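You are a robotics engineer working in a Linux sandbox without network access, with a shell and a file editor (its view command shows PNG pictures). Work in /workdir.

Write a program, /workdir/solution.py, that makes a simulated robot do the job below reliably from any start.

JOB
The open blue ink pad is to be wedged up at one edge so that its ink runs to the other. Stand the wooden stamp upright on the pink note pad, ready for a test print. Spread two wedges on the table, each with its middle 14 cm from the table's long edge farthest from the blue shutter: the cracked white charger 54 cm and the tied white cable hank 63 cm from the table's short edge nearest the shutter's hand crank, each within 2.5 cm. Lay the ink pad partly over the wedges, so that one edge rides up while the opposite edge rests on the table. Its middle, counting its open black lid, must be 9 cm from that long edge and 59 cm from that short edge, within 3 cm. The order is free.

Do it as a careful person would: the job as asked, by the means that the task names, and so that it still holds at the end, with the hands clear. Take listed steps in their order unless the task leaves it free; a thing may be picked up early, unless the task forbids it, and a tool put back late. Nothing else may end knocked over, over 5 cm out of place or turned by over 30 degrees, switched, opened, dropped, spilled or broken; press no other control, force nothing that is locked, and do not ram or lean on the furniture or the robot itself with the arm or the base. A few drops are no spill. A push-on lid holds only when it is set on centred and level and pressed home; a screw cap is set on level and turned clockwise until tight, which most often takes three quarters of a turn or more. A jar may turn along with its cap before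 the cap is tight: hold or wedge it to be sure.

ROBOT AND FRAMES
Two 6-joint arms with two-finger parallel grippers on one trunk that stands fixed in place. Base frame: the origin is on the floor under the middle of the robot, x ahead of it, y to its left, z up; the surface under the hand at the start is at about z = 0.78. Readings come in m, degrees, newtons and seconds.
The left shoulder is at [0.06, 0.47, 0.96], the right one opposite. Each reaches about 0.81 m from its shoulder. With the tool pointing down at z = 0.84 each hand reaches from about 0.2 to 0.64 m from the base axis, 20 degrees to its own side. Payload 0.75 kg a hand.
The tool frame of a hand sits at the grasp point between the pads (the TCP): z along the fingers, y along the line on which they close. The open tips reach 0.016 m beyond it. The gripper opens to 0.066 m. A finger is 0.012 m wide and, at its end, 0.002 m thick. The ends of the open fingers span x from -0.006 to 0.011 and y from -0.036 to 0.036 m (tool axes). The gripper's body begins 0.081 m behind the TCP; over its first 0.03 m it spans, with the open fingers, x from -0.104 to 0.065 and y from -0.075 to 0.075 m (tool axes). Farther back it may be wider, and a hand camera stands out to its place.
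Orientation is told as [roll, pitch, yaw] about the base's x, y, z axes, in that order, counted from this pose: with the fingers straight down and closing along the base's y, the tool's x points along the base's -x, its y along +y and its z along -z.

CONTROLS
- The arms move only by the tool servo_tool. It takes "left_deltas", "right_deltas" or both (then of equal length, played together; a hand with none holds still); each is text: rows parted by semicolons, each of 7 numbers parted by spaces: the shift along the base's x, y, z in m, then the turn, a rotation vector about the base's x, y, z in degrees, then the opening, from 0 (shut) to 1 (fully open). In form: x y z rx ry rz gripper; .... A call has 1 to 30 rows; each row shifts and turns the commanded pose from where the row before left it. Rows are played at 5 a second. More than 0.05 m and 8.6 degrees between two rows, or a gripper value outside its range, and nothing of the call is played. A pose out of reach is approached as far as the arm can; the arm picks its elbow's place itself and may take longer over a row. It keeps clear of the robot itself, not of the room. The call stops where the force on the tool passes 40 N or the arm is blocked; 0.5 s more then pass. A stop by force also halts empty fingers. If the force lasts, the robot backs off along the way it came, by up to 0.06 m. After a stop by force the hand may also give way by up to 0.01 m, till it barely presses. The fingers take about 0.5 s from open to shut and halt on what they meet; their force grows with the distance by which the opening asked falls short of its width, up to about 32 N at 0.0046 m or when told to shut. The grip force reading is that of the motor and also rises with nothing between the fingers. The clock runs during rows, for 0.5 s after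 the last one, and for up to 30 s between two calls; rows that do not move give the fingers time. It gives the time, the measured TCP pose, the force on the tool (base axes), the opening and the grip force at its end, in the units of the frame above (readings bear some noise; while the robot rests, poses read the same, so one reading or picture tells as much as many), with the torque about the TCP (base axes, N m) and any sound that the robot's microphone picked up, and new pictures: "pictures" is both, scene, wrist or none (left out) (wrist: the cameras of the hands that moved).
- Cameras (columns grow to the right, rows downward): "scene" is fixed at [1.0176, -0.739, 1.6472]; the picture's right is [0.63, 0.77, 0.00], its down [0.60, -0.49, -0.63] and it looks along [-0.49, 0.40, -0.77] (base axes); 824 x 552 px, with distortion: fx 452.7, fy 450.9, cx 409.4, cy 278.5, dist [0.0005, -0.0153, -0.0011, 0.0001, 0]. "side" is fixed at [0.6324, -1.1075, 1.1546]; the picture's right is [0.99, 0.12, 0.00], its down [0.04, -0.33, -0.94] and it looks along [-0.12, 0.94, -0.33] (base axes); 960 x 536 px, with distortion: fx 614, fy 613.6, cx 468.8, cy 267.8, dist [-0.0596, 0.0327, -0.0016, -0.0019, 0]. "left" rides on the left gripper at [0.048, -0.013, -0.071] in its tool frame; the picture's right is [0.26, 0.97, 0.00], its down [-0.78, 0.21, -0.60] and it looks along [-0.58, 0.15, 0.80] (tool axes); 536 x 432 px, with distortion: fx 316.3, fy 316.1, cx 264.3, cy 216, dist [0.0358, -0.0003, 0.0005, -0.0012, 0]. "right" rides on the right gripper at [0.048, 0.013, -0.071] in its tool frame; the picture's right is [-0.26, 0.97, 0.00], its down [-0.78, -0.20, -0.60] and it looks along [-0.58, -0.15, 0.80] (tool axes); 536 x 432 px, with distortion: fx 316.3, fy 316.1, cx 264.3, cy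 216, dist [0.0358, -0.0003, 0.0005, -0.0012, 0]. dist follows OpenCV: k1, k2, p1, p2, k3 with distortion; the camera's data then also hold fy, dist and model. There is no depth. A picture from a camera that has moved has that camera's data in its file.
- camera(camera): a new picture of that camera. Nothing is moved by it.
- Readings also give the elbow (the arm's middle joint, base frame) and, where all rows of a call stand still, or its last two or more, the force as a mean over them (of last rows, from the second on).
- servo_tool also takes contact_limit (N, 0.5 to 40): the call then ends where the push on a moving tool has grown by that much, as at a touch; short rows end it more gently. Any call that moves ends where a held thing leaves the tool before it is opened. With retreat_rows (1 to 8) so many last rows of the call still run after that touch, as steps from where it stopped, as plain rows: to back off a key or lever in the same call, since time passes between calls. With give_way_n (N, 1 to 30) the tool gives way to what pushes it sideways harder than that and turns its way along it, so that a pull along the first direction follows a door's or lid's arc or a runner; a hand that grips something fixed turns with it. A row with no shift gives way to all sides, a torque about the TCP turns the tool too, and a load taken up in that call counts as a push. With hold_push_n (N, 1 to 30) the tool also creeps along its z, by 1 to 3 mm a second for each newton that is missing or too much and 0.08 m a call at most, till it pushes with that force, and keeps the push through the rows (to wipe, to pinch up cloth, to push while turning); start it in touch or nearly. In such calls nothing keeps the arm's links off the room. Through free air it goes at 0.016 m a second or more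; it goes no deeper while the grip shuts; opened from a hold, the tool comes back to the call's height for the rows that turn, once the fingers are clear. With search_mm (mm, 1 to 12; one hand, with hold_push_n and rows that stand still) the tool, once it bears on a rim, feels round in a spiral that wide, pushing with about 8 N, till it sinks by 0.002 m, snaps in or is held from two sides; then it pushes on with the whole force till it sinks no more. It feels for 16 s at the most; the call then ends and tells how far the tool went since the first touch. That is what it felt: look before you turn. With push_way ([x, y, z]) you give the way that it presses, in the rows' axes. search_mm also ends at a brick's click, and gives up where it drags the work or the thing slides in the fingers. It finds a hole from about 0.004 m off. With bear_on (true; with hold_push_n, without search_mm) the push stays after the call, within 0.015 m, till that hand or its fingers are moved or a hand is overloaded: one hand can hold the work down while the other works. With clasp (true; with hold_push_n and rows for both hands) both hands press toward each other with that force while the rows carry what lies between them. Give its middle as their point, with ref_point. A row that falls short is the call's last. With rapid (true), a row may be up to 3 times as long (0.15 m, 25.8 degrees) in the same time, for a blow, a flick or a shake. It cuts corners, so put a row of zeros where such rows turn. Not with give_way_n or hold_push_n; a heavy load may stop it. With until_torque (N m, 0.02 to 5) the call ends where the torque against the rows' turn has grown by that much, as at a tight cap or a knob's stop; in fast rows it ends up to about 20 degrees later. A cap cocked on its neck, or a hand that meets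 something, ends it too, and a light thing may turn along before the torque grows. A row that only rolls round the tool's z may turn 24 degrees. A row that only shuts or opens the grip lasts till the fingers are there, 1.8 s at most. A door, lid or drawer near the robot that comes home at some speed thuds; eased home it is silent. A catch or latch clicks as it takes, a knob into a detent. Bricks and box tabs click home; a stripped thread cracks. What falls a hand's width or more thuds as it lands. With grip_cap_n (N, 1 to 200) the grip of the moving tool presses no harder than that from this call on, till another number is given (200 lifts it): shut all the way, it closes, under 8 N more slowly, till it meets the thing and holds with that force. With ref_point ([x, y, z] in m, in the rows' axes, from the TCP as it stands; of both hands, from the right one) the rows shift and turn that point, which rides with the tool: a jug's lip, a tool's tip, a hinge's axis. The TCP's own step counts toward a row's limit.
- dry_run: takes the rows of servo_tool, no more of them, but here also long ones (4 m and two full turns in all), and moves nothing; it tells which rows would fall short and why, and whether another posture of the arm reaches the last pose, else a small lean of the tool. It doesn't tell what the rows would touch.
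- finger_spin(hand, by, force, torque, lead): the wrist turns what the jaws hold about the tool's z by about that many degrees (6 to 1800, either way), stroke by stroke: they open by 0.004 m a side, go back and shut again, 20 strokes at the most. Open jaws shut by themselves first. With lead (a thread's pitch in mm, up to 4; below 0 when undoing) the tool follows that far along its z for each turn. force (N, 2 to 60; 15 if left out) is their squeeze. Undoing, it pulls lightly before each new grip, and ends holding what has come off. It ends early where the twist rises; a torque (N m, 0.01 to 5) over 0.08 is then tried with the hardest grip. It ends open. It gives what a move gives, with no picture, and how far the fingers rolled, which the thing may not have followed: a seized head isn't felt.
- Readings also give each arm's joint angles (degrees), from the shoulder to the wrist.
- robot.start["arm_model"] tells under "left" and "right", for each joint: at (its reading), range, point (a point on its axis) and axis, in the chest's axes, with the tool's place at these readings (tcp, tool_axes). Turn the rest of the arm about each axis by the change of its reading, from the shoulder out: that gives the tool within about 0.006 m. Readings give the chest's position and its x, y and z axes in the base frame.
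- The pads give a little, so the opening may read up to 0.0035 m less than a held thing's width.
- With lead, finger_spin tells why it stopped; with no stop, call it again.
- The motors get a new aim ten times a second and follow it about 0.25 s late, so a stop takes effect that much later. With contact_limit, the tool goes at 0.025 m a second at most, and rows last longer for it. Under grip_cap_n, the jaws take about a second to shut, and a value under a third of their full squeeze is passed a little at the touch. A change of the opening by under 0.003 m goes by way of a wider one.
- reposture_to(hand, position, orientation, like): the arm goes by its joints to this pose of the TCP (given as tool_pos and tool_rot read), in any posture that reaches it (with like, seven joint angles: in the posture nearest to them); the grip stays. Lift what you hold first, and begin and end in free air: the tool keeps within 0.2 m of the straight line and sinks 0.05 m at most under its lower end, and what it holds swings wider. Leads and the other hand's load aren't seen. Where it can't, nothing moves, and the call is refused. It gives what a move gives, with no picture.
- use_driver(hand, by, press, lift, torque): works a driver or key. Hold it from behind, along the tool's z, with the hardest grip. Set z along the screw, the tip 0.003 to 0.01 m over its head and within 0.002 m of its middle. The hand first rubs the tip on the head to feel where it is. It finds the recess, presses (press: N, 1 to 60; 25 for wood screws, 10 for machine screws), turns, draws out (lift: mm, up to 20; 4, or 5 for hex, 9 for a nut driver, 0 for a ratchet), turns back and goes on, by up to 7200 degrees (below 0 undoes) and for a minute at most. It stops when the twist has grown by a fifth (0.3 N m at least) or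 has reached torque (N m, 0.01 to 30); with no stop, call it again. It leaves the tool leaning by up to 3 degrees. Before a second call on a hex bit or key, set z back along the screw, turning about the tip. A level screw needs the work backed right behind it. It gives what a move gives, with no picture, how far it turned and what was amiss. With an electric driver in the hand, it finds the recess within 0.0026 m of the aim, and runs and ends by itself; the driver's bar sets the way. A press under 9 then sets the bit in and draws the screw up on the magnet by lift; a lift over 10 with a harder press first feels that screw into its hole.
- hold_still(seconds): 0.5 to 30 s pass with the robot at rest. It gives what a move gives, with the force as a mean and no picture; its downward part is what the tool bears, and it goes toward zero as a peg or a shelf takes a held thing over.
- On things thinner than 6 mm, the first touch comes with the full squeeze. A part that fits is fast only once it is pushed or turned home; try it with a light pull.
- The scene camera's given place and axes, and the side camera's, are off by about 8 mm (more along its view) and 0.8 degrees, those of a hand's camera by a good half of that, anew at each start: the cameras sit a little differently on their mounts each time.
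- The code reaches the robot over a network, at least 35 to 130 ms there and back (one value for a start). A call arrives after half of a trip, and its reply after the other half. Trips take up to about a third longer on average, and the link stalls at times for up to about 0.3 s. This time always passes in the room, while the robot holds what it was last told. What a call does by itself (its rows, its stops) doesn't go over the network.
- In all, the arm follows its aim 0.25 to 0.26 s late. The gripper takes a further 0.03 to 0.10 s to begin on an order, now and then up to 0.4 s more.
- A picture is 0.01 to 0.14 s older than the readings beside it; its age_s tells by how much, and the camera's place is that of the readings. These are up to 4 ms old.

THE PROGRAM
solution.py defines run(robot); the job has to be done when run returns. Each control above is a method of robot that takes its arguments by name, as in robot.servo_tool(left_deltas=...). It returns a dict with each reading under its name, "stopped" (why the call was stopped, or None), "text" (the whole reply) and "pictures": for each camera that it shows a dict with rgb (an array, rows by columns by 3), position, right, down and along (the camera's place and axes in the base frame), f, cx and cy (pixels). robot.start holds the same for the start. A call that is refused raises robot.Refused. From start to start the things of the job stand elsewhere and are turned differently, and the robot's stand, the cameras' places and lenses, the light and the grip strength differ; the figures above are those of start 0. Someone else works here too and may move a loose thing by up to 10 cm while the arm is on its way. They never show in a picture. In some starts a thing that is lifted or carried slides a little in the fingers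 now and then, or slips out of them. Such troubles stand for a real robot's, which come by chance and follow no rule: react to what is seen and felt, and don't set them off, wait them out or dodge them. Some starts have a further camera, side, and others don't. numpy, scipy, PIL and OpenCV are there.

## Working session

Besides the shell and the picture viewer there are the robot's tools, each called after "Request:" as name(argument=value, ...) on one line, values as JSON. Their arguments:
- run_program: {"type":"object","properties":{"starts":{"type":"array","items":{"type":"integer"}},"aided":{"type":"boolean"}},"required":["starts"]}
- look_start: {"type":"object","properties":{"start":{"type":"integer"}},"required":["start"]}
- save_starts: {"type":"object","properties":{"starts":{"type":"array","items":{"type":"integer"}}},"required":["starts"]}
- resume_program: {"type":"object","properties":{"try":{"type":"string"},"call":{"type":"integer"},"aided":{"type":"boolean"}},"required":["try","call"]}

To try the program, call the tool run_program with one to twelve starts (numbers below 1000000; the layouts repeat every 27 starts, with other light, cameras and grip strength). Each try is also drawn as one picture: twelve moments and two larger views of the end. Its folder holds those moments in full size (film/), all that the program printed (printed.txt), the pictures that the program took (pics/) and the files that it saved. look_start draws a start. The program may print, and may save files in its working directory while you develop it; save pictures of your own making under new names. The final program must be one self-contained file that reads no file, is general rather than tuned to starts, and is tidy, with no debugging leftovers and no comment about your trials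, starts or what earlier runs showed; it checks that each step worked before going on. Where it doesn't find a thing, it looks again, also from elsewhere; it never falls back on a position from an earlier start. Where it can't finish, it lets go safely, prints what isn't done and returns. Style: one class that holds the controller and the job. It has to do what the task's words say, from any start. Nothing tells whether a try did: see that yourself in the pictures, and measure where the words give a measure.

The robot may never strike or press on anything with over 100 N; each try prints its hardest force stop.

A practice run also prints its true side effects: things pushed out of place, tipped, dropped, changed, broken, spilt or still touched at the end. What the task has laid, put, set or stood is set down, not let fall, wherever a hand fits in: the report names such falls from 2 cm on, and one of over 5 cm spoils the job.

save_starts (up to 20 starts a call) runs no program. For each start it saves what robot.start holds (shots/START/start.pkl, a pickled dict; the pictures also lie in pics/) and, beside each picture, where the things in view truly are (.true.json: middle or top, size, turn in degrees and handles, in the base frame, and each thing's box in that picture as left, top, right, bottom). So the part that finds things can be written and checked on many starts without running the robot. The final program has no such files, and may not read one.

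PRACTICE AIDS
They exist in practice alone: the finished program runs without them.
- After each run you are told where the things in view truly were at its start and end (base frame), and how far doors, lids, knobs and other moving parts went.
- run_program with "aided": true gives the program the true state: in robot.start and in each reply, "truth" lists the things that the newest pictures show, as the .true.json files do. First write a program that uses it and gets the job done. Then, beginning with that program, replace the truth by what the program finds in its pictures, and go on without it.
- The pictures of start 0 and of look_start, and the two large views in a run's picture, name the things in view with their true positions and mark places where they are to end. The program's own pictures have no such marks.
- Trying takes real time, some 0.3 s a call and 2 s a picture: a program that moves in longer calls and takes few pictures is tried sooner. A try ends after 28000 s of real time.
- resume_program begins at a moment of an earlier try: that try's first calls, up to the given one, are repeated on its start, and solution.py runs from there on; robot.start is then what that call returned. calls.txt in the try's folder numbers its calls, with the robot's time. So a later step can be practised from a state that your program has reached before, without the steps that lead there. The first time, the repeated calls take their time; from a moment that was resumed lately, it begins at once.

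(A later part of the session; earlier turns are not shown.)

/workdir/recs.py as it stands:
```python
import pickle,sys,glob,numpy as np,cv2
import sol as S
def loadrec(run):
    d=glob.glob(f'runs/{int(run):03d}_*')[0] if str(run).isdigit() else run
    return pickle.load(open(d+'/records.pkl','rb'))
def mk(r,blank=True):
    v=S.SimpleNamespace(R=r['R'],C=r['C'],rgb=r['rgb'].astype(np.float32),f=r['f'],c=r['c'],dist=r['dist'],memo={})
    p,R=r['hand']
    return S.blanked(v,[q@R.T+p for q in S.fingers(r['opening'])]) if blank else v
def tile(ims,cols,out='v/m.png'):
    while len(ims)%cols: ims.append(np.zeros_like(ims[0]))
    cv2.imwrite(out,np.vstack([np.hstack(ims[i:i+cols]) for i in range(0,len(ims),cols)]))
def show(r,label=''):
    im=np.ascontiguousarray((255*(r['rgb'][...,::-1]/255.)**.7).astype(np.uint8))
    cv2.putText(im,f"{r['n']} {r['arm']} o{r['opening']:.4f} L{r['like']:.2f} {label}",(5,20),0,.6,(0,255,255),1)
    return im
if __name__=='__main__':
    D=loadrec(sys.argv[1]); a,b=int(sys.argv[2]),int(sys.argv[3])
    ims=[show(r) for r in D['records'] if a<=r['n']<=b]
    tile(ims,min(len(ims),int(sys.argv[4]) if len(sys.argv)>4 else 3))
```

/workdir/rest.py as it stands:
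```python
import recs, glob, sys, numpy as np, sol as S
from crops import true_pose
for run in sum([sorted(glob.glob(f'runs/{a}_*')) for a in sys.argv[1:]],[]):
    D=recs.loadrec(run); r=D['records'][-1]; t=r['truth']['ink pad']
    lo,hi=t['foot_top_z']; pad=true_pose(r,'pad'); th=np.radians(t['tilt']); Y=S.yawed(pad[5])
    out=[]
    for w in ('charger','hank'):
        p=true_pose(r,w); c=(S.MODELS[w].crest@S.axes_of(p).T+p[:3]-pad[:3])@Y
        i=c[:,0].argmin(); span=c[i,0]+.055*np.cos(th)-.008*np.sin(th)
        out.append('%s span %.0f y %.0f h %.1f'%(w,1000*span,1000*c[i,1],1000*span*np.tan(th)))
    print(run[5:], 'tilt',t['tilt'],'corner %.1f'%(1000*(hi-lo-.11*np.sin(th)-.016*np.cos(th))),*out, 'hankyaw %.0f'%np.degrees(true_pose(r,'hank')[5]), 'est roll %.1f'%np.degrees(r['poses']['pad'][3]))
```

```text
truly, at the start (base frame, m): rubber stamp middle [0.516, -0.316, 0.819], turned 147.0 degrees; sticky notes middle [0.378, -0.299, 0.785], turned -5.0 degrees; cracked wall charger middle [0.499, -0.17, 0.793], turned -149.0 degrees; packing table top [0.68, 0.05, 0.78], turned -90.0 degrees; tied cable hank middle [0.51, -0.081, 0.788], turned -90.0 degrees; ink pad middle [0.381, 0.25, 0.849], turned 0.0 degrees; flap of the unsealed speaker box middle [0.381, 0.185, 0.812], turned to 0.0 degrees (shut 0.0, open 70.0); unsealed speaker box middle [0.381, 0.25, 0.811], turned 0.0 degrees; seal label middle [0.707, -0.232, 0.899], turned 94.0 degrees; seal end of the sealed speaker box marked f middle [0.711, -0.232, 0.903], turned to 90.0 degrees (shut 0.0, open 90.0); seal end of the loosely sealed speaker box middle [0.707, -0.321, 0.907], turned to 22.0 degrees (shut 0.0, open 90.0); flap of the sealed speaker box marked f middle [0.708, -0.231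, 0.874], turned to -0.0 degrees (shut 0.0, open 70.0); seal label middle [0.705, -0.321, 0.899], turned 95.0 degrees; flap of the loosely sealed speaker box middle [0.707, -0.322, 0.874], turned to -0.0 degrees (shut 0.0, open 70.0); seal label middle [0.707, -0.229, 0.837], turned 97.0 degrees; seal label middle [0.707, -0.319, 0.837], turned 96.0 degrees
truly, at the end (base frame, m): rubber stamp middle [0.38, -0.297, 0.829], turned 176.0 degrees; sticky notes middle [0.378, -0.299, 0.785], turned -5.0 degrees; cracked wall charger middle [0.448, 0.125, 0.793], turned -17.0 degrees; packing table top [0.68, 0.05, 0.78], turned -90.0 degrees; tied cable hank middle [0.431, 0.03, 0.788], turned -72.0 degrees; ink pad middle [0.382, 0.074, 0.802], turned 9.0 degrees; unsealed speaker box middle [0.381, 0.25, 0.811], turned 0.0 degrees; flap of the unsealed speaker box middle [0.381, 0.185, 0.812], turned to 0.0 degrees (shut 0.0, open 70.0)
truly, parts that move: flap of the unsealed speaker box turns from 0 (shut) to 70 (open) degrees: 0 at the start, 0 to 0 on the way, 0 at the end; seal end of the sealed speaker box marked f turns from 0 (shut) to 90 (open) degrees: 90 at the start, 90 to 90 on the way, 90 at the end; seal end of the loosely sealed speaker box turns from 0 (shut) to 90 (open) degrees: 22 at the start, 22 to 22 on the way, 22 at the end; flap of the sealed speaker box marked f turns from 0 (shut) to 70 (open) degrees: -0 at the start, -0 to -0 on the way, -0 at the end; flap of the loosely sealed speaker box turns from 0 (shut) to 70 (open) degrees: -0 at the start, -0 to -0 on the way, -0 at the end; curled stray label end turns from 0 (shut) to 90 (open) degrees: -64 at the start, -64 to -64 on the way, -64 at the end; flap of the sealed speaker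 box marked d turns from 0 (shut) to 70 (open) degrees: 0 at the start, 0 to 0 on the way, 0 at the end; end of the label in the tenth column of the first  turns from 0 (shut) to 90 (open) degrees: -0 at the start, -0 to -0 on the way, -0 at the end
Looking again, because the hank is not where it was.
The job is done.
cpu 79 s, robot 280 s, calls 113
SCORE charger 8,5 z13 t0 y-107 | hank -9,0 z8 t0 y18 | stamp 2,2 z49 t0 y176 | pad -8,4 z22 t15 y9

start 22: the program ran to its end; ended at 292 s after 121 calls; force stops 0; side effects: none; picture: runs/017_start22/film.png
truly, at the start (base frame, m): rubber stamp middle [0.476, -0.224, 0.819], turned 54.0 degrees; sticky notes middle [0.351, -0.259, 0.785], turned -90.0 degrees; cracked wall charger middle [0.477, -0.097, 0.793], turned 9.0 degrees; packing table top [0.58, 0.05, 0.78], turned -90.0 degrees; tied cable hank middle [0.463, -0.026, 0.788], turned -90.0 degrees; ink pad middle [0.319, 0.25, 0.849], turned 0.0 degrees; flap of the unsealed speaker box middle [0.319, 0.185, 0.812], turned to 0.0 degrees (shut 0.0, open 70.0); unsealed speaker box middle [0.319, 0.25, 0.811], turned 0.0 degrees; seal label middle [0.607, -0.232, 0.899], turned 94.0 degrees; seal end of the sealed speaker box marked f middle [0.611, -0.232, 0.903], turned to 90.0 degrees (shut 0.0, open 90.0); flap of the sealed speaker box marked f middle [0.608, -0.231, 0.874], turned to -0.0 degrees (shut 0.0, open 70.0); curled stray label middle [0.538, 0.078, 0.78], turned 115.0 degrees; curled stray label end middle [0.544, 0.081, 0.784], turned to -64.0 degrees (shut 0.0, open 90.0); seal label middle [0.607, -0.229, 0.837], turned 97.0 degrees; seal end of the loosely sealed speaker box middle [0.607, -0.321, 0.907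], turned to 22.0 degrees (shut 0.0, open 90.0); seal label middle [0.605, -0.321, 0.899], turned 95.0 degrees
truly, at the end (base frame, m): rubber stamp middle [0.352, -0.257, 0.829], turned 91.0 degrees; sticky notes middle [0.351, -0.259, 0.785], turned -90.0 degrees; cracked wall charger middle [0.344, 0.128, 0.793], turned 6.0 degrees; packing table top [0.58, 0.05, 0.78], turned -90.0 degrees; tied cable hank middle [0.332, 0.03, 0.788], turned -85.0 degrees; ink pad middle [0.286, 0.071, 0.803], turned 8.0 degrees; unsealed speaker box middle [0.319, 0.25, 0.811], turned 0.0 degrees; flap of the unsealed speaker box middle [0.319, 0.185, 0.812], turned to 0.0 degrees (shut 0.0, open 70.0); seal end of the loosely sealed speaker box middle [0.607, -0.321, 0.907], turned to 22.0 degrees (shut 0.0, open 90.0); seal label middle [0.605, -0.321, 0.899], turned 95.0 degrees; flap of the loosely sealed speaker box middle [0.607, -0.322, 0.874], turned to -0.0 degrees (shut 0.0, open 70.0); seal label middle [0.607, -0.232, 0.899], turned 94.0 degrees; seal end of the sealed speaker box marked f middle [0.611, -0.232, 0.903], turned to 90.0 degrees (shut 0.0, open 90.0); flap of the sealed speaker box marked f middle [0.608, -0.231, 0.874], turned to -0.0 degrees (shut 0.0, open 70.0); seal label middle [0.607, -0.319, 0.837], turned 96.0 degrees; seal label middle [0.607, -0.229, 0.837], turned 97.0 degrees
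truly, parts that move: flap of the unsealed speaker box turns from 0 (shut) to 70 (open) degrees: 0 at the start, 0 to 0 on the way, 0 at the end; seal end of the sealed speaker box marked f turns from 0 (shut) to 90 (open) degrees: 90 at the start, 90 to 90 on the way, 90 at the end; flap of the sealed speaker box marked f turns from 0 (shut) to 70 (open) degrees: -0 at the start, -0 to -0 on the way, -0 at the end; curled stray label end turns from 0 (shut) to 90 (open) degrees: -64 at the start, -64 to -64 on the way, -64 at the end; seal end of the loosely sealed speaker box turns from 0 (shut) to 90 (open) degrees: 22 at the start, 22 to 22 on the way, 22 at the end; flap of the sealed speaker box marked d turns from 0 (shut) to 70 (open) degrees: 0 at the start, 0 to 0 on the way, 0 at the end; flap of the loosely sealed speaker box turns from 0 (shut) to 70 (open) degrees: -0 at the start, -0 to -0 on the way, -0 at the end; second strip of backing paper turns from 0 (shut) to 100 (open) degrees: -4 at the start, -4 to -4 on the way, -4 at the end
  [41] STOP stopped in row 2 (right hand): the held thing left the tool; the commanded pose is now the measured one
Looking again, because the right arm stopped: stopped in row 2 (right hand): the held thing left the tool; the commanded pose is now the measured one.
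The job is done.
cpu 78 s, robot 288 s, calls 120
SCORE charger 4,8 z13 t0 y-84 | hank -8,0 z8 t0 y5 | stamp 1,2 z49 t0 y91 | pad -4,1 z23 t15 y8

start 23: the program ran to its end; ended at 282 s after 109 calls; force stops 0; side effects: none; picture: runs/017_start23/film.png
truly, at the start (base frame, m): rubber stamp middle [0.488, -0.289, 0.819], turned -31.0 degrees; sticky notes middle [0.342, -0.34, 0.785], turned -76.0 degrees; cracked wall charger middle [0.506, 0.004, 0.793], turned 10.0 degrees; packing table top [0.58, 0.05, 0.78], turned -90.0 degrees; tied cable hank middle [0.593, 0.021, 0.788], turned -90.0 degrees; ink pad middle [0.4, 0.307, 0.849], turned 0.0 degrees; flap of the unsealed speaker box middle [0.4, 0.242, 0.812], turned to 0.0 degrees (shut 0.0, open 70.0); unsealed speaker box middle [0.4, 0.307, 0.811], turned 0.0 degrees; seal label middle [0.607, -0.232, 0.899], turned 94.0 degrees; seal end of the sealed speaker box marked f middle [0.611, -0.232, 0.903], turned to 90.0 degrees (shut 0.0, open 90.0); flap of the sealed speaker box marked f middle [0.608, -0.231, 0.874], turned to -0.0 degrees (shut 0.0, open 70.0); seal end of the loosely sealed speaker box middle [0.607, -0.321, 0.907], turned to 22.0 degrees (shut 0.0, open 90.0); seal label middle [0.605, -0.321, 0.899], turned 95.0 degrees; curled stray label end middle [0.544, 0.081, 0.784], turned to -64.0 degrees (shut 0.0, open 90.0); curled stray label middle [0.538, 0.078, 0.78], turned 115.0 degrees; seal label middle [0.607, -0.229, 0.837], turned 97.0 degrees
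truly, at the end (base frame, m): rubber stamp middle [0.344, -0.34, 0.829], turned 12.0 degrees; sticky notes middle [0.342, -0.34, 0.785], turned -76.0 degrees; cracked wall charger middle [0.337, 0.123, 0.793], turned -85.0 degrees; packing table top [0.58, 0.05, 0.78], turned -90.0 degrees; tied cable hank middle [0.33, 0.029, 0.788], turned 94.0 degrees; ink pad middle [0.283, 0.073, 0.803], turned 5.0 degrees; unsealed speaker box middle [0.4, 0.307, 0.811], turned 0.0 degrees; flap of the unsealed speaker box middle [0.4, 0.242, 0.812], turned to 0.0 degrees (shut 0.0, open 70.0); seal end of the loosely sealed speaker box middle [0.607, -0.321, 0.907], turned to 22.0 degrees (shut 0.0, open 90.0); seal label middle [0.605, -0.321, 0.899], turned 95.0 degrees; flap of the loosely sealed speaker box middle [0.607, -0.322, 0.874], turned to -0.0 degrees (shut 0.0, open 70.0); seal label middle [0.607, -0.232, 0.899], turned 94.0 degrees; seal end of the sealed speaker box marked f middle [0.611, -0.232, 0.903], turned to 90.0 degrees (shut 0.0, open 90.0); flap of the sealed speaker box marked f middle [0.608, -0.231, 0.874], turned to -0.0 degrees (shut 0.0, open 70.0); seal label middle [0.607, -0.319, 0.837], turned 96.0 degrees; seal label middle [0.607, -0.229, 0.837], turned 97.0 degrees
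truly, parts that move: flap of the unsealed speaker box turns from 0 (shut) to 70 (open) degrees: 0 at the start, 0 to 0 on the way, 0 at the end; seal end of the sealed speaker box marked f turns from 0 (shut) to 90 (open) degrees: 90 at the start, 90 to 90 on the way, 90 at the end; flap of the sealed speaker box marked f turns from 0 (shut) to 70 (open) degrees: -0 at the start, -0 to -0 on the way, -0 at the end; seal end of the loosely sealed speaker box turns from 0 (shut) to 90 (open) degrees: 22 at the start, 22 to 22 on the way, 22 at the end; curled stray label end turns from 0 (shut) to 90 (open) degrees: -64 at the start, -64 to -64 on the way, -64 at the end; flap of the loosely sealed speaker box turns from 0 (shut) to 70 (open) degrees: -0 at the start, -0 to -0 on the way, -0 at the end; flap of the sealed speaker box marked d turns from 0 (shut) to 70 (open) degrees: 0 at the start, 0 to 0 on the way, 0 at the end; second strip of backing paper turns from 0 (shut) to 100 (open) degrees: -4 at the start, -4 to -4 on the way, -4 at the end
Looking again, because the hank is not where it was.
The job is done.
cpu 75 s, robot 278 s, calls 108
SCORE charger -3,3 z13 t0 y-175 | hank -10,-1 z8 t0 y184 | stamp 2,0 z49 t0 y12 | pad -7,3 z23 t16 y5

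start 24: the program ran to its end; ended at 236 s after 102 calls; force stops 0; side effects: none; picture: runs/017_start24/film.png
truly, at the start (base frame, m): rubber stamp middle [0.525, -0.27, 0.819], turned 83.0 degrees; sticky notes middle [0.373, -0.274, 0.785], turned -17.0 degrees; cracked wall charger middle [0.502, -0.151, 0.793], turned 133.0 degrees; packing table top [0.63, 0.05, 0.78], turned -90.0 degrees; tied cable hank middle [0.629, -0.098, 0.788], turned -90.0 degrees; ink pad middle [0.532, 0.25, 0.849], turned 0.0 degrees; flap of the unsealed speaker box middle [0.532, 0.185, 0.812], turned to 0.0 degrees (shut 0.0, open 70.0); unsealed speaker box middle [0.532, 0.25, 0.811], turned 0.0 degrees; seal label middle [0.657, -0.232, 0.899], turned 94.0 degrees; seal end of the sealed speaker box marked f middle [0.661, -0.232, 0.903], turned to 90.0 degrees (shut 0.0, open 90.0); flap of the sealed speaker box marked f middle [0.658, -0.231, 0.874], turned to -0.0 degrees (shut 0.0, open 70.0); seal end of the loosely sealed speaker box middle [0.657, -0.321, 0.907], turned to 22.0 degrees (shut 0.0, open 90.0); seal label middle [0.655, -0.321, 0.899], turned 95.0 degrees; curled stray label middle [0.588, 0.078, 0.78], turned 115.0 degrees; seal label middle [0.657, -0.229, 0.837], turned 97.0 degrees; curled stray label end middle [0.594, 0.081, 0.784], turned to -64.0 degrees (shut 0.0, open 90.0)
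truly, at the end (base frame, m): rubber stamp middle [0.376, -0.273, 0.829], turned 75.0 degrees; sticky notes middle [0.373, -0.274, 0.785], turned -17.0 degrees; cracked wall charger middle [0.394, 0.125, 0.793], turned -175.0 degrees; packing table top [0.63, 0.05, 0.78], turned -90.0 degrees; tied cable hank middle [0.382, 0.035, 0.788], turned -85.0 degrees; ink pad middle [0.336, 0.073, 0.803], turned 7.0 degrees; unsealed speaker box middle [0.532, 0.25, 0.811], turned 0.0 degrees; flap of the unsealed speaker box middle [0.532, 0.184, 0.812], turned to 0.0 degrees (shut 0.0, open 70.0); seal end of the loosely sealed speaker box middle [0.657, -0.321, 0.907], turned to 22.0 degrees (shut 0.0, open 90.0); seal label middle [0.655, -0.321, 0.899], turned 95.0 degrees
truly, parts that move: flap of the unsealed speaker box turns from 0 (shut) to 70 (open) degrees: 0 at the start, 0 to 0 on the way, 0 at the end; seal end of the sealed speaker box marked f turns from 0 (shut) to 90 (open) degrees: 90 at the start, 90 to 90 on the way, 90 at the end; flap of the sealed speaker box marked f turns from 0 (shut) to 70 (open) degrees: -0 at the start, -0 to -0 on the way, -0 at the end; seal end of the loosely sealed speaker box turns from 0 (shut) to 90 (open) degrees: 22 at the start, 22 to 22 on the way, 22 at the end; curled stray label end turns from 0 (shut) to 90 (open) degrees: -64 at the start, -64 to -64 on the way, -64 at the end; flap of the loosely sealed speaker box turns from 0 (shut) to 70 (open) degrees: -0 at the start, -0 to -0 on the way, -0 at the end; flap of the sealed speaker box marked d turns from 0 (shut) to 70 (open) degrees: 0 at the start, 0 to 0 on the way, 0 at the end; flap of the sealed speaker box marked e turns from 0 (shut) to 70 (open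) degrees: 0 at the start, 0 to 0 on the way, 0 at the end
The job is done.
cpu 63 s, robot 232 s, calls 101
SCORE charger 4,5 z13 t0 y-265 | hank -8,5 z8 t0 y5 | stamp 3,1 z49 t0 y75 | pad -4,3 z23 t16 y7

start 25: the program ran to its end; ended at 315 s after 133 calls; force stops 0; side effects: none; picture: runs/017_start25/film.png
truly, at the start (base frame, m): rubber stamp middle [0.51, -0.259, 0.819], turned -67.0 degrees; sticky notes middle [0.376, -0.382, 0.785], turned -146.0 degrees; cracked wall charger middle [0.507, -0.105, 0.793], turned 68.0 degrees; packing table top [0.68, 0.05, 0.78], turned -90.0 degrees; tied cable hank middle [0.353, -0.065, 0.788], turned -90.0 degrees; ink pad middle [0.386, 0.25, 0.849], turned 0.0 degrees; seal label middle [0.707, -0.232, 0.899], turned 94.0 degrees; seal end of the sealed speaker box marked f middle [0.711, -0.232, 0.903], turned to 90.0 degrees (shut 0.0, open 90.0); seal end of the loosely sealed speaker box middle [0.707, -0.321, 0.907], turned to 22.0 degrees (shut 0.0, open 90.0); seal label middle [0.705, -0.321, 0.899], turned 95.0 degrees; flap of the unsealed speaker box middle [0.386, 0.185, 0.812], turned to 0.0 degrees (shut 0.0, open 70.0); flap of the sealed speaker box marked f middle [0.708, -0.231, 0.874], turned to -0.0 degrees (shut 0.0, open 70.0); flap of the loosely sealed speaker box middle [0.707, -0.322, 0.874], turned to -0.0 degrees (shut 0.0, open 70.0); seal label middle [0.707, -0.229, 0.837], turned 97.0 degrees; seal label middle [0.707, -0.318, 0.837], turned 96.0 degrees; flap of the sealed speaker box marked d middle [0.709, -0.23, 0.812], turned to 0.0 degrees (shut 0.0, open 70.0)
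truly, at the end (base frame, m): rubber stamp middle [0.376, -0.382, 0.829], turned -56.0 degrees; sticky notes middle [0.376, -0.382, 0.785], turned -146.0 degrees; cracked wall charger middle [0.451, 0.121, 0.793], turned -179.0 degrees; packing table top [0.68, 0.05, 0.78], turned -90.0 degrees; tied cable hank middle [0.431, 0.029, 0.788], turned 106.0 degrees; ink pad middle [0.379, 0.067, 0.801], turned 2.0 degrees; unsealed speaker box middle [0.386, 0.25, 0.811], turned 0.0 degrees; flap of the unsealed speaker box middle [0.386, 0.185, 0.812], turned to 0.0 degrees (shut 0.0, open 70.0)
truly, parts that move: seal end of the sealed speaker box marked f turns from 0 (shut) to 90 (open) degrees: 90 at the start, 90 to 90 on the way, 90 at the end; seal end of the loosely sealed speaker box turns from 0 (shut) to 90 (open) degrees: 22 at the start, 22 to 22 on the way, 22 at the end; flap of the unsealed speaker box turns from 0 (shut) to 70 (open) degrees: 0 at the start, 0 to 0 on the way, 0 at the end; flap of the sealed speaker box marked f turns from 0 (shut) to 70 (open) degrees: -0 at the start, -0 to -0 on the way, -0 at the end; flap of the loosely sealed speaker box turns from 0 (shut) to 70 (open) degrees: -0 at the start, -0 to -0 on the way, -0 at the end; flap of the sealed speaker box marked d turns from 0 (shut) to 70 (open) degrees: 0 at the start, 0 to 0 on the way, 0 at the end; curled stray label end turns from 0 (shut) to 90 (open) degrees: -64 at the start, -64 to -64 on the way, -64 at the end; end of the label in the tenth column of the first  turns from 0 (shut) to 90 (open) degrees: -0 at the start, -0 to -0 on the way, -0 at the end
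The job is done.
cpu 80 s, robot 312 s, calls 132
SCORE charger 11,1 z13 t0 y-269 | hank -9,-1 z8 t0 y196 | stamp 0,0 z49 t0 y-56 | pad -11,-3 z21 t15 y2

start 26: the program ran to its end; ended at 259 s after 107 calls; force stops 0; side effects: none; picture: runs/017_start26/film.png
truly, at the start (base frame, m): rubber stamp middle [0.592, -0.215, 0.819], turned 137.0 degrees; sticky notes middle [0.416, -0.195, 0.785], turned -125.0 degrees; cracked wall charger middle [0.569, -0.018, 0.793], turned 69.0 degrees; packing table top [0.63, 0.05, 0.78], turned -90.0 degrees; tied cable hank middle [0.518, 0.124, 0.788], turned -90.0 degrees; ink pad middle [0.45, 0.358, 0.849], turned 0.0 degrees; flap of the unsealed speaker box middle [0.45, 0.293, 0.812], turned to 0.0 degrees (shut 0.0, open 70.0); unsealed speaker box middle [0.45, 0.358, 0.811], turned 0.0 degrees; curled stray label end middle [0.594, 0.081, 0.784], turned to -64.0 degrees (shut 0.0, open 90.0); label sheet middle [0.656, 0.125, 0.78], turned -83.0 degrees; end of the label in the first column of the first  middle [0.692, 0.192, 0.781], turned to -0.0 degrees (shut 0.0, open 90.0); end of the label in the second column of the first middle [0.694, 0.178, 0.781], turned to -0.0 degrees (shut 0.0, open 90.0); end of the label in the third column of the first  middle [0.695, 0.165, 0.781], turned to -0.0 degrees (shut 0.0, open 90.0); second strip of backing paper middle [0.688, 0.129, 0.78], turned to -4.0 degrees (shut 0.0, open 100.0); label in the first column of the first row middle [0.701, 0.193, 0.781], turned -83.0 degrees; end of the label in the fourth column of the first middle [0.697, 0.151, 0.781], turned to -0.0 degrees (shut 0.0, open 90.0)
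truly, at the end (base frame, m): rubber stamp middle [0.418, -0.193, 0.829], turned 144.0 degrees; sticky notes middle [0.416, -0.195, 0.785], turned -125.0 degrees; cracked wall charger middle [0.397, 0.119, 0.793], turned 5.0 degrees; packing table top [0.63, 0.05, 0.78], turned -90.0 degrees; tied cable hank middle [0.385, 0.028, 0.788], turned -84.0 degrees; ink pad middle [0.34, 0.073, 0.803], turned 8.0 degrees; flap of the unsealed speaker box middle [0.45, 0.293, 0.812], turned to -0.0 degrees (shut 0.0, open 70.0); unsealed speaker box middle [0.45, 0.358, 0.811], turned 0.0 degrees; seal end of the loosely sealed speaker box middle [0.657, -0.321, 0.907], turned to 22.0 degrees (shut 0.0, open 90.0); seal label middle [0.655, -0.321, 0.899], turned 95.0 degrees
truly, parts that move: flap of the unsealed speaker box turns from 0 (shut) to 70 (open) degrees: 0 at the start, 0 to 0 on the way, -0 at the end; curled stray label end turns from 0 (shut) to 90 (open) degrees: -64 at the start, -64 to -64 on the way, -64 at the end; end of the label in the first column of the first  turns from 0 (shut) to 90 (open) degrees: -0 at the start, -0 to -0 on the way, -0 at the end; end of the label in the second column of the first turns from 0 (shut) to 90 (open) degrees: -0 at the start, -0 to -0 on the way, -0 at the end; end of the label in the third column of the first  turns from 0 (shut) to 90 (open) degrees: -0 at the start, -0 to -0 on the way, -0 at the end; second strip of backing paper turns from 0 (shut) to 100 (open) degrees: -4 at the start, -4 to -4 on the way, -4 at the end; end of the label in the fourth column of the first turns from 0 (shut) to 90 (open) degrees: -0 at the start, -0 to -0 on the way, -0 at the end; end of the label in the fifth column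 of the first  turns from 0 (shut) to 90 (open) degrees: -0 at the start, -0 to -0 on the way, -0 at the end
The job is done.
cpu 65 s, robot 258 s, calls 106
SCORE charger 7,-1 z13 t0 y-85 | hank -5,-2 z8 t0 y6 | stamp 2,2 z49 t0 y144 | pad 0,3 z23 t16 y8
```

```bash
cd /workdir && python3 rest.py 017 | cut -c1-120; echo; sed -n 2,200p runs/017_start15/log.txt | grep -v "^\[.*survey" | cut -c1-215 | head -42
```

```text
017_start15 tilt 17 corner -0.5 charger span 89 y 45 h 27.1 hank span 42 y -54 h 12.7 hankyaw 17 est roll 0.0
017_start16 tilt 15 corner 2.1 charger span 90 y 52 h 24.2 hank span 47 y -47 h 12.5 hankyaw 5 est roll 0.0
017_start17 tilt 16 corner -0.7 charger span 93 y 35 h 26.7 hank span 45 y -46 h 13.0 hankyaw 6 est roll 0.0
017_start18 tilt 15 corner -0.9 charger span 100 y 40 h 26.7 hank span 49 y -50 h 13.3 hankyaw 8 est roll 0.0
017_start19 tilt 15 corner 1.1 charger span 93 y 73 h 25.0 hank span 47 y -48 h 12.7 hankyaw 5 est roll 0.0
017_start20 tilt 16 corner -0.7 charger span 93 y 15 h 26.7 hank span 47 y -46 h 13.5 hankyaw 7 est roll 0.0
017_start21 tilt 15 corner 0.1 charger span 98 y 39 h 26.2 hank span 49 y -58 h 13.2 hankyaw 18 est roll 0.0
017_start22 tilt 15 corner 1.1 charger span 93 y 36 h 24.9 hank span 47 y -45 h 12.6 hankyaw 5 est roll 0.0
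017_start23 tilt 16 corner 0.3 charger span 92 y 31 h 26.3 hank span 50 y -47 h 14.2 hankyaw 184 est roll 0.0
017_start24 tilt 16 corner -0.7 charger span 91 y 15 h 26.0 hank span 48 y -42 h 13.7 hankyaw 5 est roll 0.0
017_start25 tilt 15 corner -0.9 charger span 101 y 21 h 27.2 hank span 59 y -50 h 15.8 hankyaw 196 est roll 0.0
017_start26 tilt 16 corner 0.3 charger span 90 y 26 h 25.8 hank span 45 y -49 h 12.9 hankyaw 6 est roll -0.0

[8 27s]   spot hand charger 0.88/0.88 -82 -325 13 r0 p0 y-123 | err -2 -3 -0 y0 tilt0 loc 0.93
[8 27s] pick charger right skew 0 lean 46 roll -7 [  12.   40.   95.   77.   26. -117.]
[10 35s]   spot hand charger 0.72/0.72 -82 -324 13 r0 p0 y-122 | err -2 -2 -0 y1 tilt0 loc 0.92
[14 42s]   held 0.0467
[16 55s]     move right [-232.   73.  822.] err [ 7. -5. 27.] [ 21.1 -18.4  -6.9] q [  57.   55.   71. -174.   20.  156.] want [  55.   59.   50. -166.  -26.  147.] F [-10.2, -13.5, 4.5] o 0.0466
[17 56s] put charger -231 71 13 r0 p0 y-107 
[25 102s]     move right [-232.   73.  801.] err [-4. -3.  7.] [ 3.3 -6.4 -7.9] q [  59.   58.   60.  158.  -11. -174.] want [ 55.  62.  50.  16.  24. -34.] F [9.0, 17.9, 3.6] o 0.0461
Looking again, because row 1 steps farther than a row can; nothing moved.
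[26 104s]   let go from 0.0461 F [4.2, 10.3, 8.8]
[28 107s]     move right [-258.   36.  836.] err [ -8.  -1. -23.] [-2.6  1.2  1.8] q [  59.   49.   76.  154.   -7. -171.] want [  59.   47.   76.  144.   -7. -159.] F [5.9, 17.0, -10.4] o 0.0607
[30 112s]     move right [-443. -378. 1020.] err [  48.  118. -176.] [  8.8 -17.6  11.4] q [  55.    5.  133.  160.  -26. -148.] want [ 41. -23. 121.  -2.  83.  14.] F [7.1, 9.7, -6.5] o 0.0607
[32 114s]   spot scene charger 0.74/0.81 -233 72 13 r0 p0 y-120 | err 0 -1 -0 y-1 tilt0 
[34 126s]     move right [-126. -316.  936.] err [-68.  14. -11.] [15.6 -0.1  8.8] q [  22.   24.   83. -166.  -68.  166.] want [23. 40. 53. -2. 87.  1.] F [-16.0, -6.4, -2.7] o 0.0659
[35 127s]   spot hand charger 0.03/0.41 -84 -338 13 r0 p0 y-129 | err 149 -411 -0 y-10 tilt0 loc 0.92
[37 137s]     move right [-315.  -80.  910.] err [ 115. -226.   14.] [  8.6 -11.3 -33.7] q [  29.   18.   93.  175.  -55. -171.] want [56. 42. 55. -2. 83.  1.] F [-13.9, -7.0, -2.7] o 0.0659
[40 148s]     move right [-219. -164.  919.] err [  4. -23.  -1.] [10.   0.2  0.6] q [  37.   34.   68. -174.  -72.  173.] want [42. 41. 54. -2. 85.  1.] F [-13.9, -10.9, -2.3] o 0.0659
[41 148s]   spot hand hank 0.76/0.76 -139 -120 8 r0 p0 y0 | err -0 -1 -0 y0 tilt0 loc 0.95
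[41 148s] pick hank right skew -14 lean 33 roll 0 [ 49.  59.  48. -35.  62.  76.]
[43 159s]     move right [-190. -107.  848.] err [-23. -81.  71.] [-5.1 20.6 48.7] q [  41.   29.   76.  175.  -63. -175.] want [ 54.  50.  57. -36.  64.  79.] F [-14.4, -12.4, -2.7] o 0.0659
[44 160s]   spot hand hank 0.74/0.75 -138 -120 8 r0 p0 y-0 | err 1 -1 -0 y-0 tilt0 loc 0.93
[48 181s]     move right [-162. -114.  831.] err [ -5. -30.   2.] [23.5  0.6 34.8] q [  37.   37.   89. -151.  -17.  175.] want [ 51.  55.  52. -35.  64.  77.] F [5.9, 2.9, 1.2] o 0.0598
[49 182s]     move right [-162. -114.  831.] err [ -3. -28.   8.] [ 26.4 -10.1  34.6] q [ 38.  36.  96. -78.  -6. 103.] want [ 51.  55.  52. -35.  64.  77.] F [8.2, 6.1, -6.1] o 0.0597
[50 184s]     move right [-162. -114.  831.] err [ -4. -28.   5.] [ 24.2 -11.5  32.1] q [ 40.  36.  97. -37.  -2.  63.] want [ 51.  55.  52. -35.  64.  77.] F [6.9, 7.7, -5.2] o 0.0600
[52 196s]     move right [-143. -119.  801.] err [-8. -2.  6.] [ 2.7 -2.7  3.7] q [ 50.  53.  60. -39.  52.  80.] want [ 49.  60.  48. -35.  62.  76.] F [-14.5, -17.9, 4.3] o 0.0600
Looking again, because the fingers missed the hank.
[53 198s]   let go from 0.0004 F [-7.7, -10.6, 1.8]
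[56 206s]     move right [-443. -378. 1020.] err [ 3.  3. 20.] [ 1.8 -0.2 -0.8] q [ 40. -24. 118.  -1.  85.  14.] want [ 41. -23. 121.  -2.  83.  14.] F [7.8, 7.9, 3.2] o 0.0153
[58 208s]   spot scene stamp 0.90/0.90 -165 -223 39 r0 p0 y-75 | err -2 -2 -0 y-9 tilt0 
[58 208s]   spot scene charger 0.75/0.83 -233 72 13 r0 p0 y-120 | err 0 -1 -0 y-1 tilt0 
[58 208s]   spot scene hank 0.68/0.69 -215 -140 8 r0 p0 y-9 | err -0 -2 -0 y-1 tilt0 
[60 217s]   spot hand charger -0.10/-0.10 None loc 0.92
[63 227s]   spot hand charger 0.80/0.81 -234 70 13 r0 p0 y-117 | err -1 -3 -0 y2 tilt0 loc 0.94
[66 240s]   spot hand hank 0.81/0.83 -215 -139 8 r0 p0 y-7 | err -0 -1 -0 y1 tilt0 loc 0.93
[70 249s]   spot hand hank 0.81/0.81 -215 -140 8 r0 p0 y-8 | err 0 -2 -0 y0 tilt0 loc 0.94
[70 249s] pick hank right skew 0 lean 20 roll 0 [ 50.  46.  71. -22.  54.  67.]
[72 256s]   spot hand hank 0.58/0.62 -214 -140 8 r0 p0 y-7 | err 1 -2 -0 y1 tilt0 loc 0.85
[77 265s]   held 0.0177
[79 268s] put hank -250 -21 8 r0 p0 y17 
[83 274s]   let go from 0.0177 F [12.5, 22.3, 3.0]
[88 283s]   spot hand hank 0.79/0.79 -247 -21 8 r0 p0 y17 | err 1 -1 -0 y-0 tilt0 loc 0.93
[89 289s]     move right [-443. -378. 1020.] err [-0.  1. 17.] [ 0.2 -1.7  0.4] q [ 42. -25. 119.  -3.  85.  15.] want [ 40. -24. 121.  -2.  83.  14.] F [7.5, 7.7, 3.7] o 0.0657
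[90 289s]   spot scene stamp 0.90/0.90 -164 -223 39 r0 p0 y-73 | err -1 -2 -0 y-7 tilt0 
```

```bash
cd /workdir && grep -n -B4 -A10 "STOP" runs/017_start22/log.txt | cut -c1-150; echo; tail -24 runs/017_start25/log.txt | cut -c1-170
```

```text
11-[32 87s]   spot hand hank 0.81/0.81 -116 -77 8 r0 p0 y-179 | err 1 -1 -0 y-179 tilt0 loc 0.92
12-[32 87s] pick hank right skew 0 lean 10 roll 7 [48. 56. 49. -2. 66. 53.]
13-[34 93s]   spot hand hank 0.77/0.79 -116 -76 8 r0 p0 y179 | err 1 -0 -0 y179 tilt0 loc 0.88
14-[40 104s]   held 0.0185
15:  [41] STOP stopped in row 2 (right hand): the held thing left the tool; the commanded pose is now the measured one
16-Looking again, because the right arm stopped: stopped in row 2 (right hand): the held thing left the tool; the commanded pose is now the measured o
17-[41 105s]   let go from 0.0000 F [2.0, 0.1, 3.5]
18-[44 114s]     move right [-354. -378. 1020.] err [ 2.  3. 20.] [ 1.7 -0.2 -0.2] q [ 41. -26. 119.  -1.  86.  21.] want [ 42. -25. 123.  -2.  84.  2
19-[46 116s] survey pad -262 199 69 r0 p0 y1 | err -1 -1 -0 y1 tilt0; stamp -105 -275 39 r0 p0 y53 | err -1 -1 -0 y-1 tilt0; hank -116 -76 8 r0 p0 y17
20-[50 131s]   spot hand hank 0.82/0.82 -117 -79 8 r0 p0 y-176 | err 1 -1 -0 y-179 tilt0 loc 0.92
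21-[50 131s] pick hank right skew 0 lean 13 roll 0 [ 51.  57.  49. -13.  67.  56.]
22-[52 137s]   spot hand hank 0.69/0.70 -117 -80 8 r0 p0 y-175 | err 1 -2 -0 y-178 tilt0 loc 0.88
23-[58 148s]   held 0.0173
24-[60 152s] put hank -249 -21 8 r0 p0 y-174 
25-[64 158s]   let go from 0.0173 F [-1.7, -2.5, -2.8]

[79 194s] survey pad -297 199 69 r0 p0 y1 | err -3 -1 -0 y1 tilt0 undone ['pad']
[81 203s]   spot hand charger 0.76/0.85 -232 71 13 r0 p0 y89 | err -1 -0 -0 y-0 tilt0 loc 0.89
[81 203s]   spot hand hank 0.66/0.66 -250 -22 8 r0 p0 y17 | err -1 -1 -0 y-180 tilt0 loc 0.89
[83 211s]   spot hand pad 0.95/0.96 -296 200 69 r0 p0 y1 | err -2 -0 -0 y1 tilt0 loc 0.96
[83 211s] pick pad left skew 0 lean 0 roll 0 [ 27.  24.  96.  -1.  62. -60.]
[85 218s]   spot hand pad 0.40/0.76 -297 200 69 r0 p0 y1 | err -3 -0 -0 y1 tilt0 loc 0.92
[92 229s]   held 0.0022
[94 232s] put pad -292 24 23 r0 p-16 y7 
[98 239s]   let go from 0.0022 F [-5.1, 7.5, -4.6]
[103 249s]   spot hand pad 0.67/0.82 -300 20 23 r0 p-16 y3 | err 2 1 1 y1 tilt15 loc 0.90
[105 255s] survey pad -300 20 23 r0 p-16 y3 | err 2 1 1 y1 tilt15 undone ['pad']
[107 264s]   spot hand charger 0.26/0.67 -234 72 13 r0 p0 y86 | err -3 1 -0 y-3 tilt0 loc 0.90
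[107 264s]   spot hand hank 0.15/0.64 -250 -26 8 r0 p0 y23 | err -1 -5 -0 y-173 tilt0 loc 0.90
[109 269s]   spot hand pad 0.70/0.84 -301 20 22 r-0 p-15 y2 | err 1 1 0 y0 tilt15 loc 0.88
[109 269s] pick pad left skew 0 lean 15 roll 15 [ 49.  39.  78. -13.  57. -30.]
[111 275s]   spot hand pad 0.31/0.72 -302 21 22 r-0 p-15 y1 | err 0 2 0 y-1 tilt15 loc 0.89
[118 286s]   held 0.0023
[120 289s] put pad -293 24 23 r0 p-16 y9 
[125 296s]   let go from 0.0023 F [-2.1, 1.8, -6.6]
[130 306s]   spot hand pad 0.67/0.82 -299 18 23 r0 p-16 y3 | err 2 1 2 y1 tilt15 loc 0.90
[132 312s] survey  undone []
The job is done.
cpu 80 s, robot 312 s, calls 132
SCORE charger 11,1 z13 t0 y-269 | hank -9,-1 z8 t0 y196 | stamp 0,0 z49 t0 y-56 | pad -11,-3 z21 t15 y2
```

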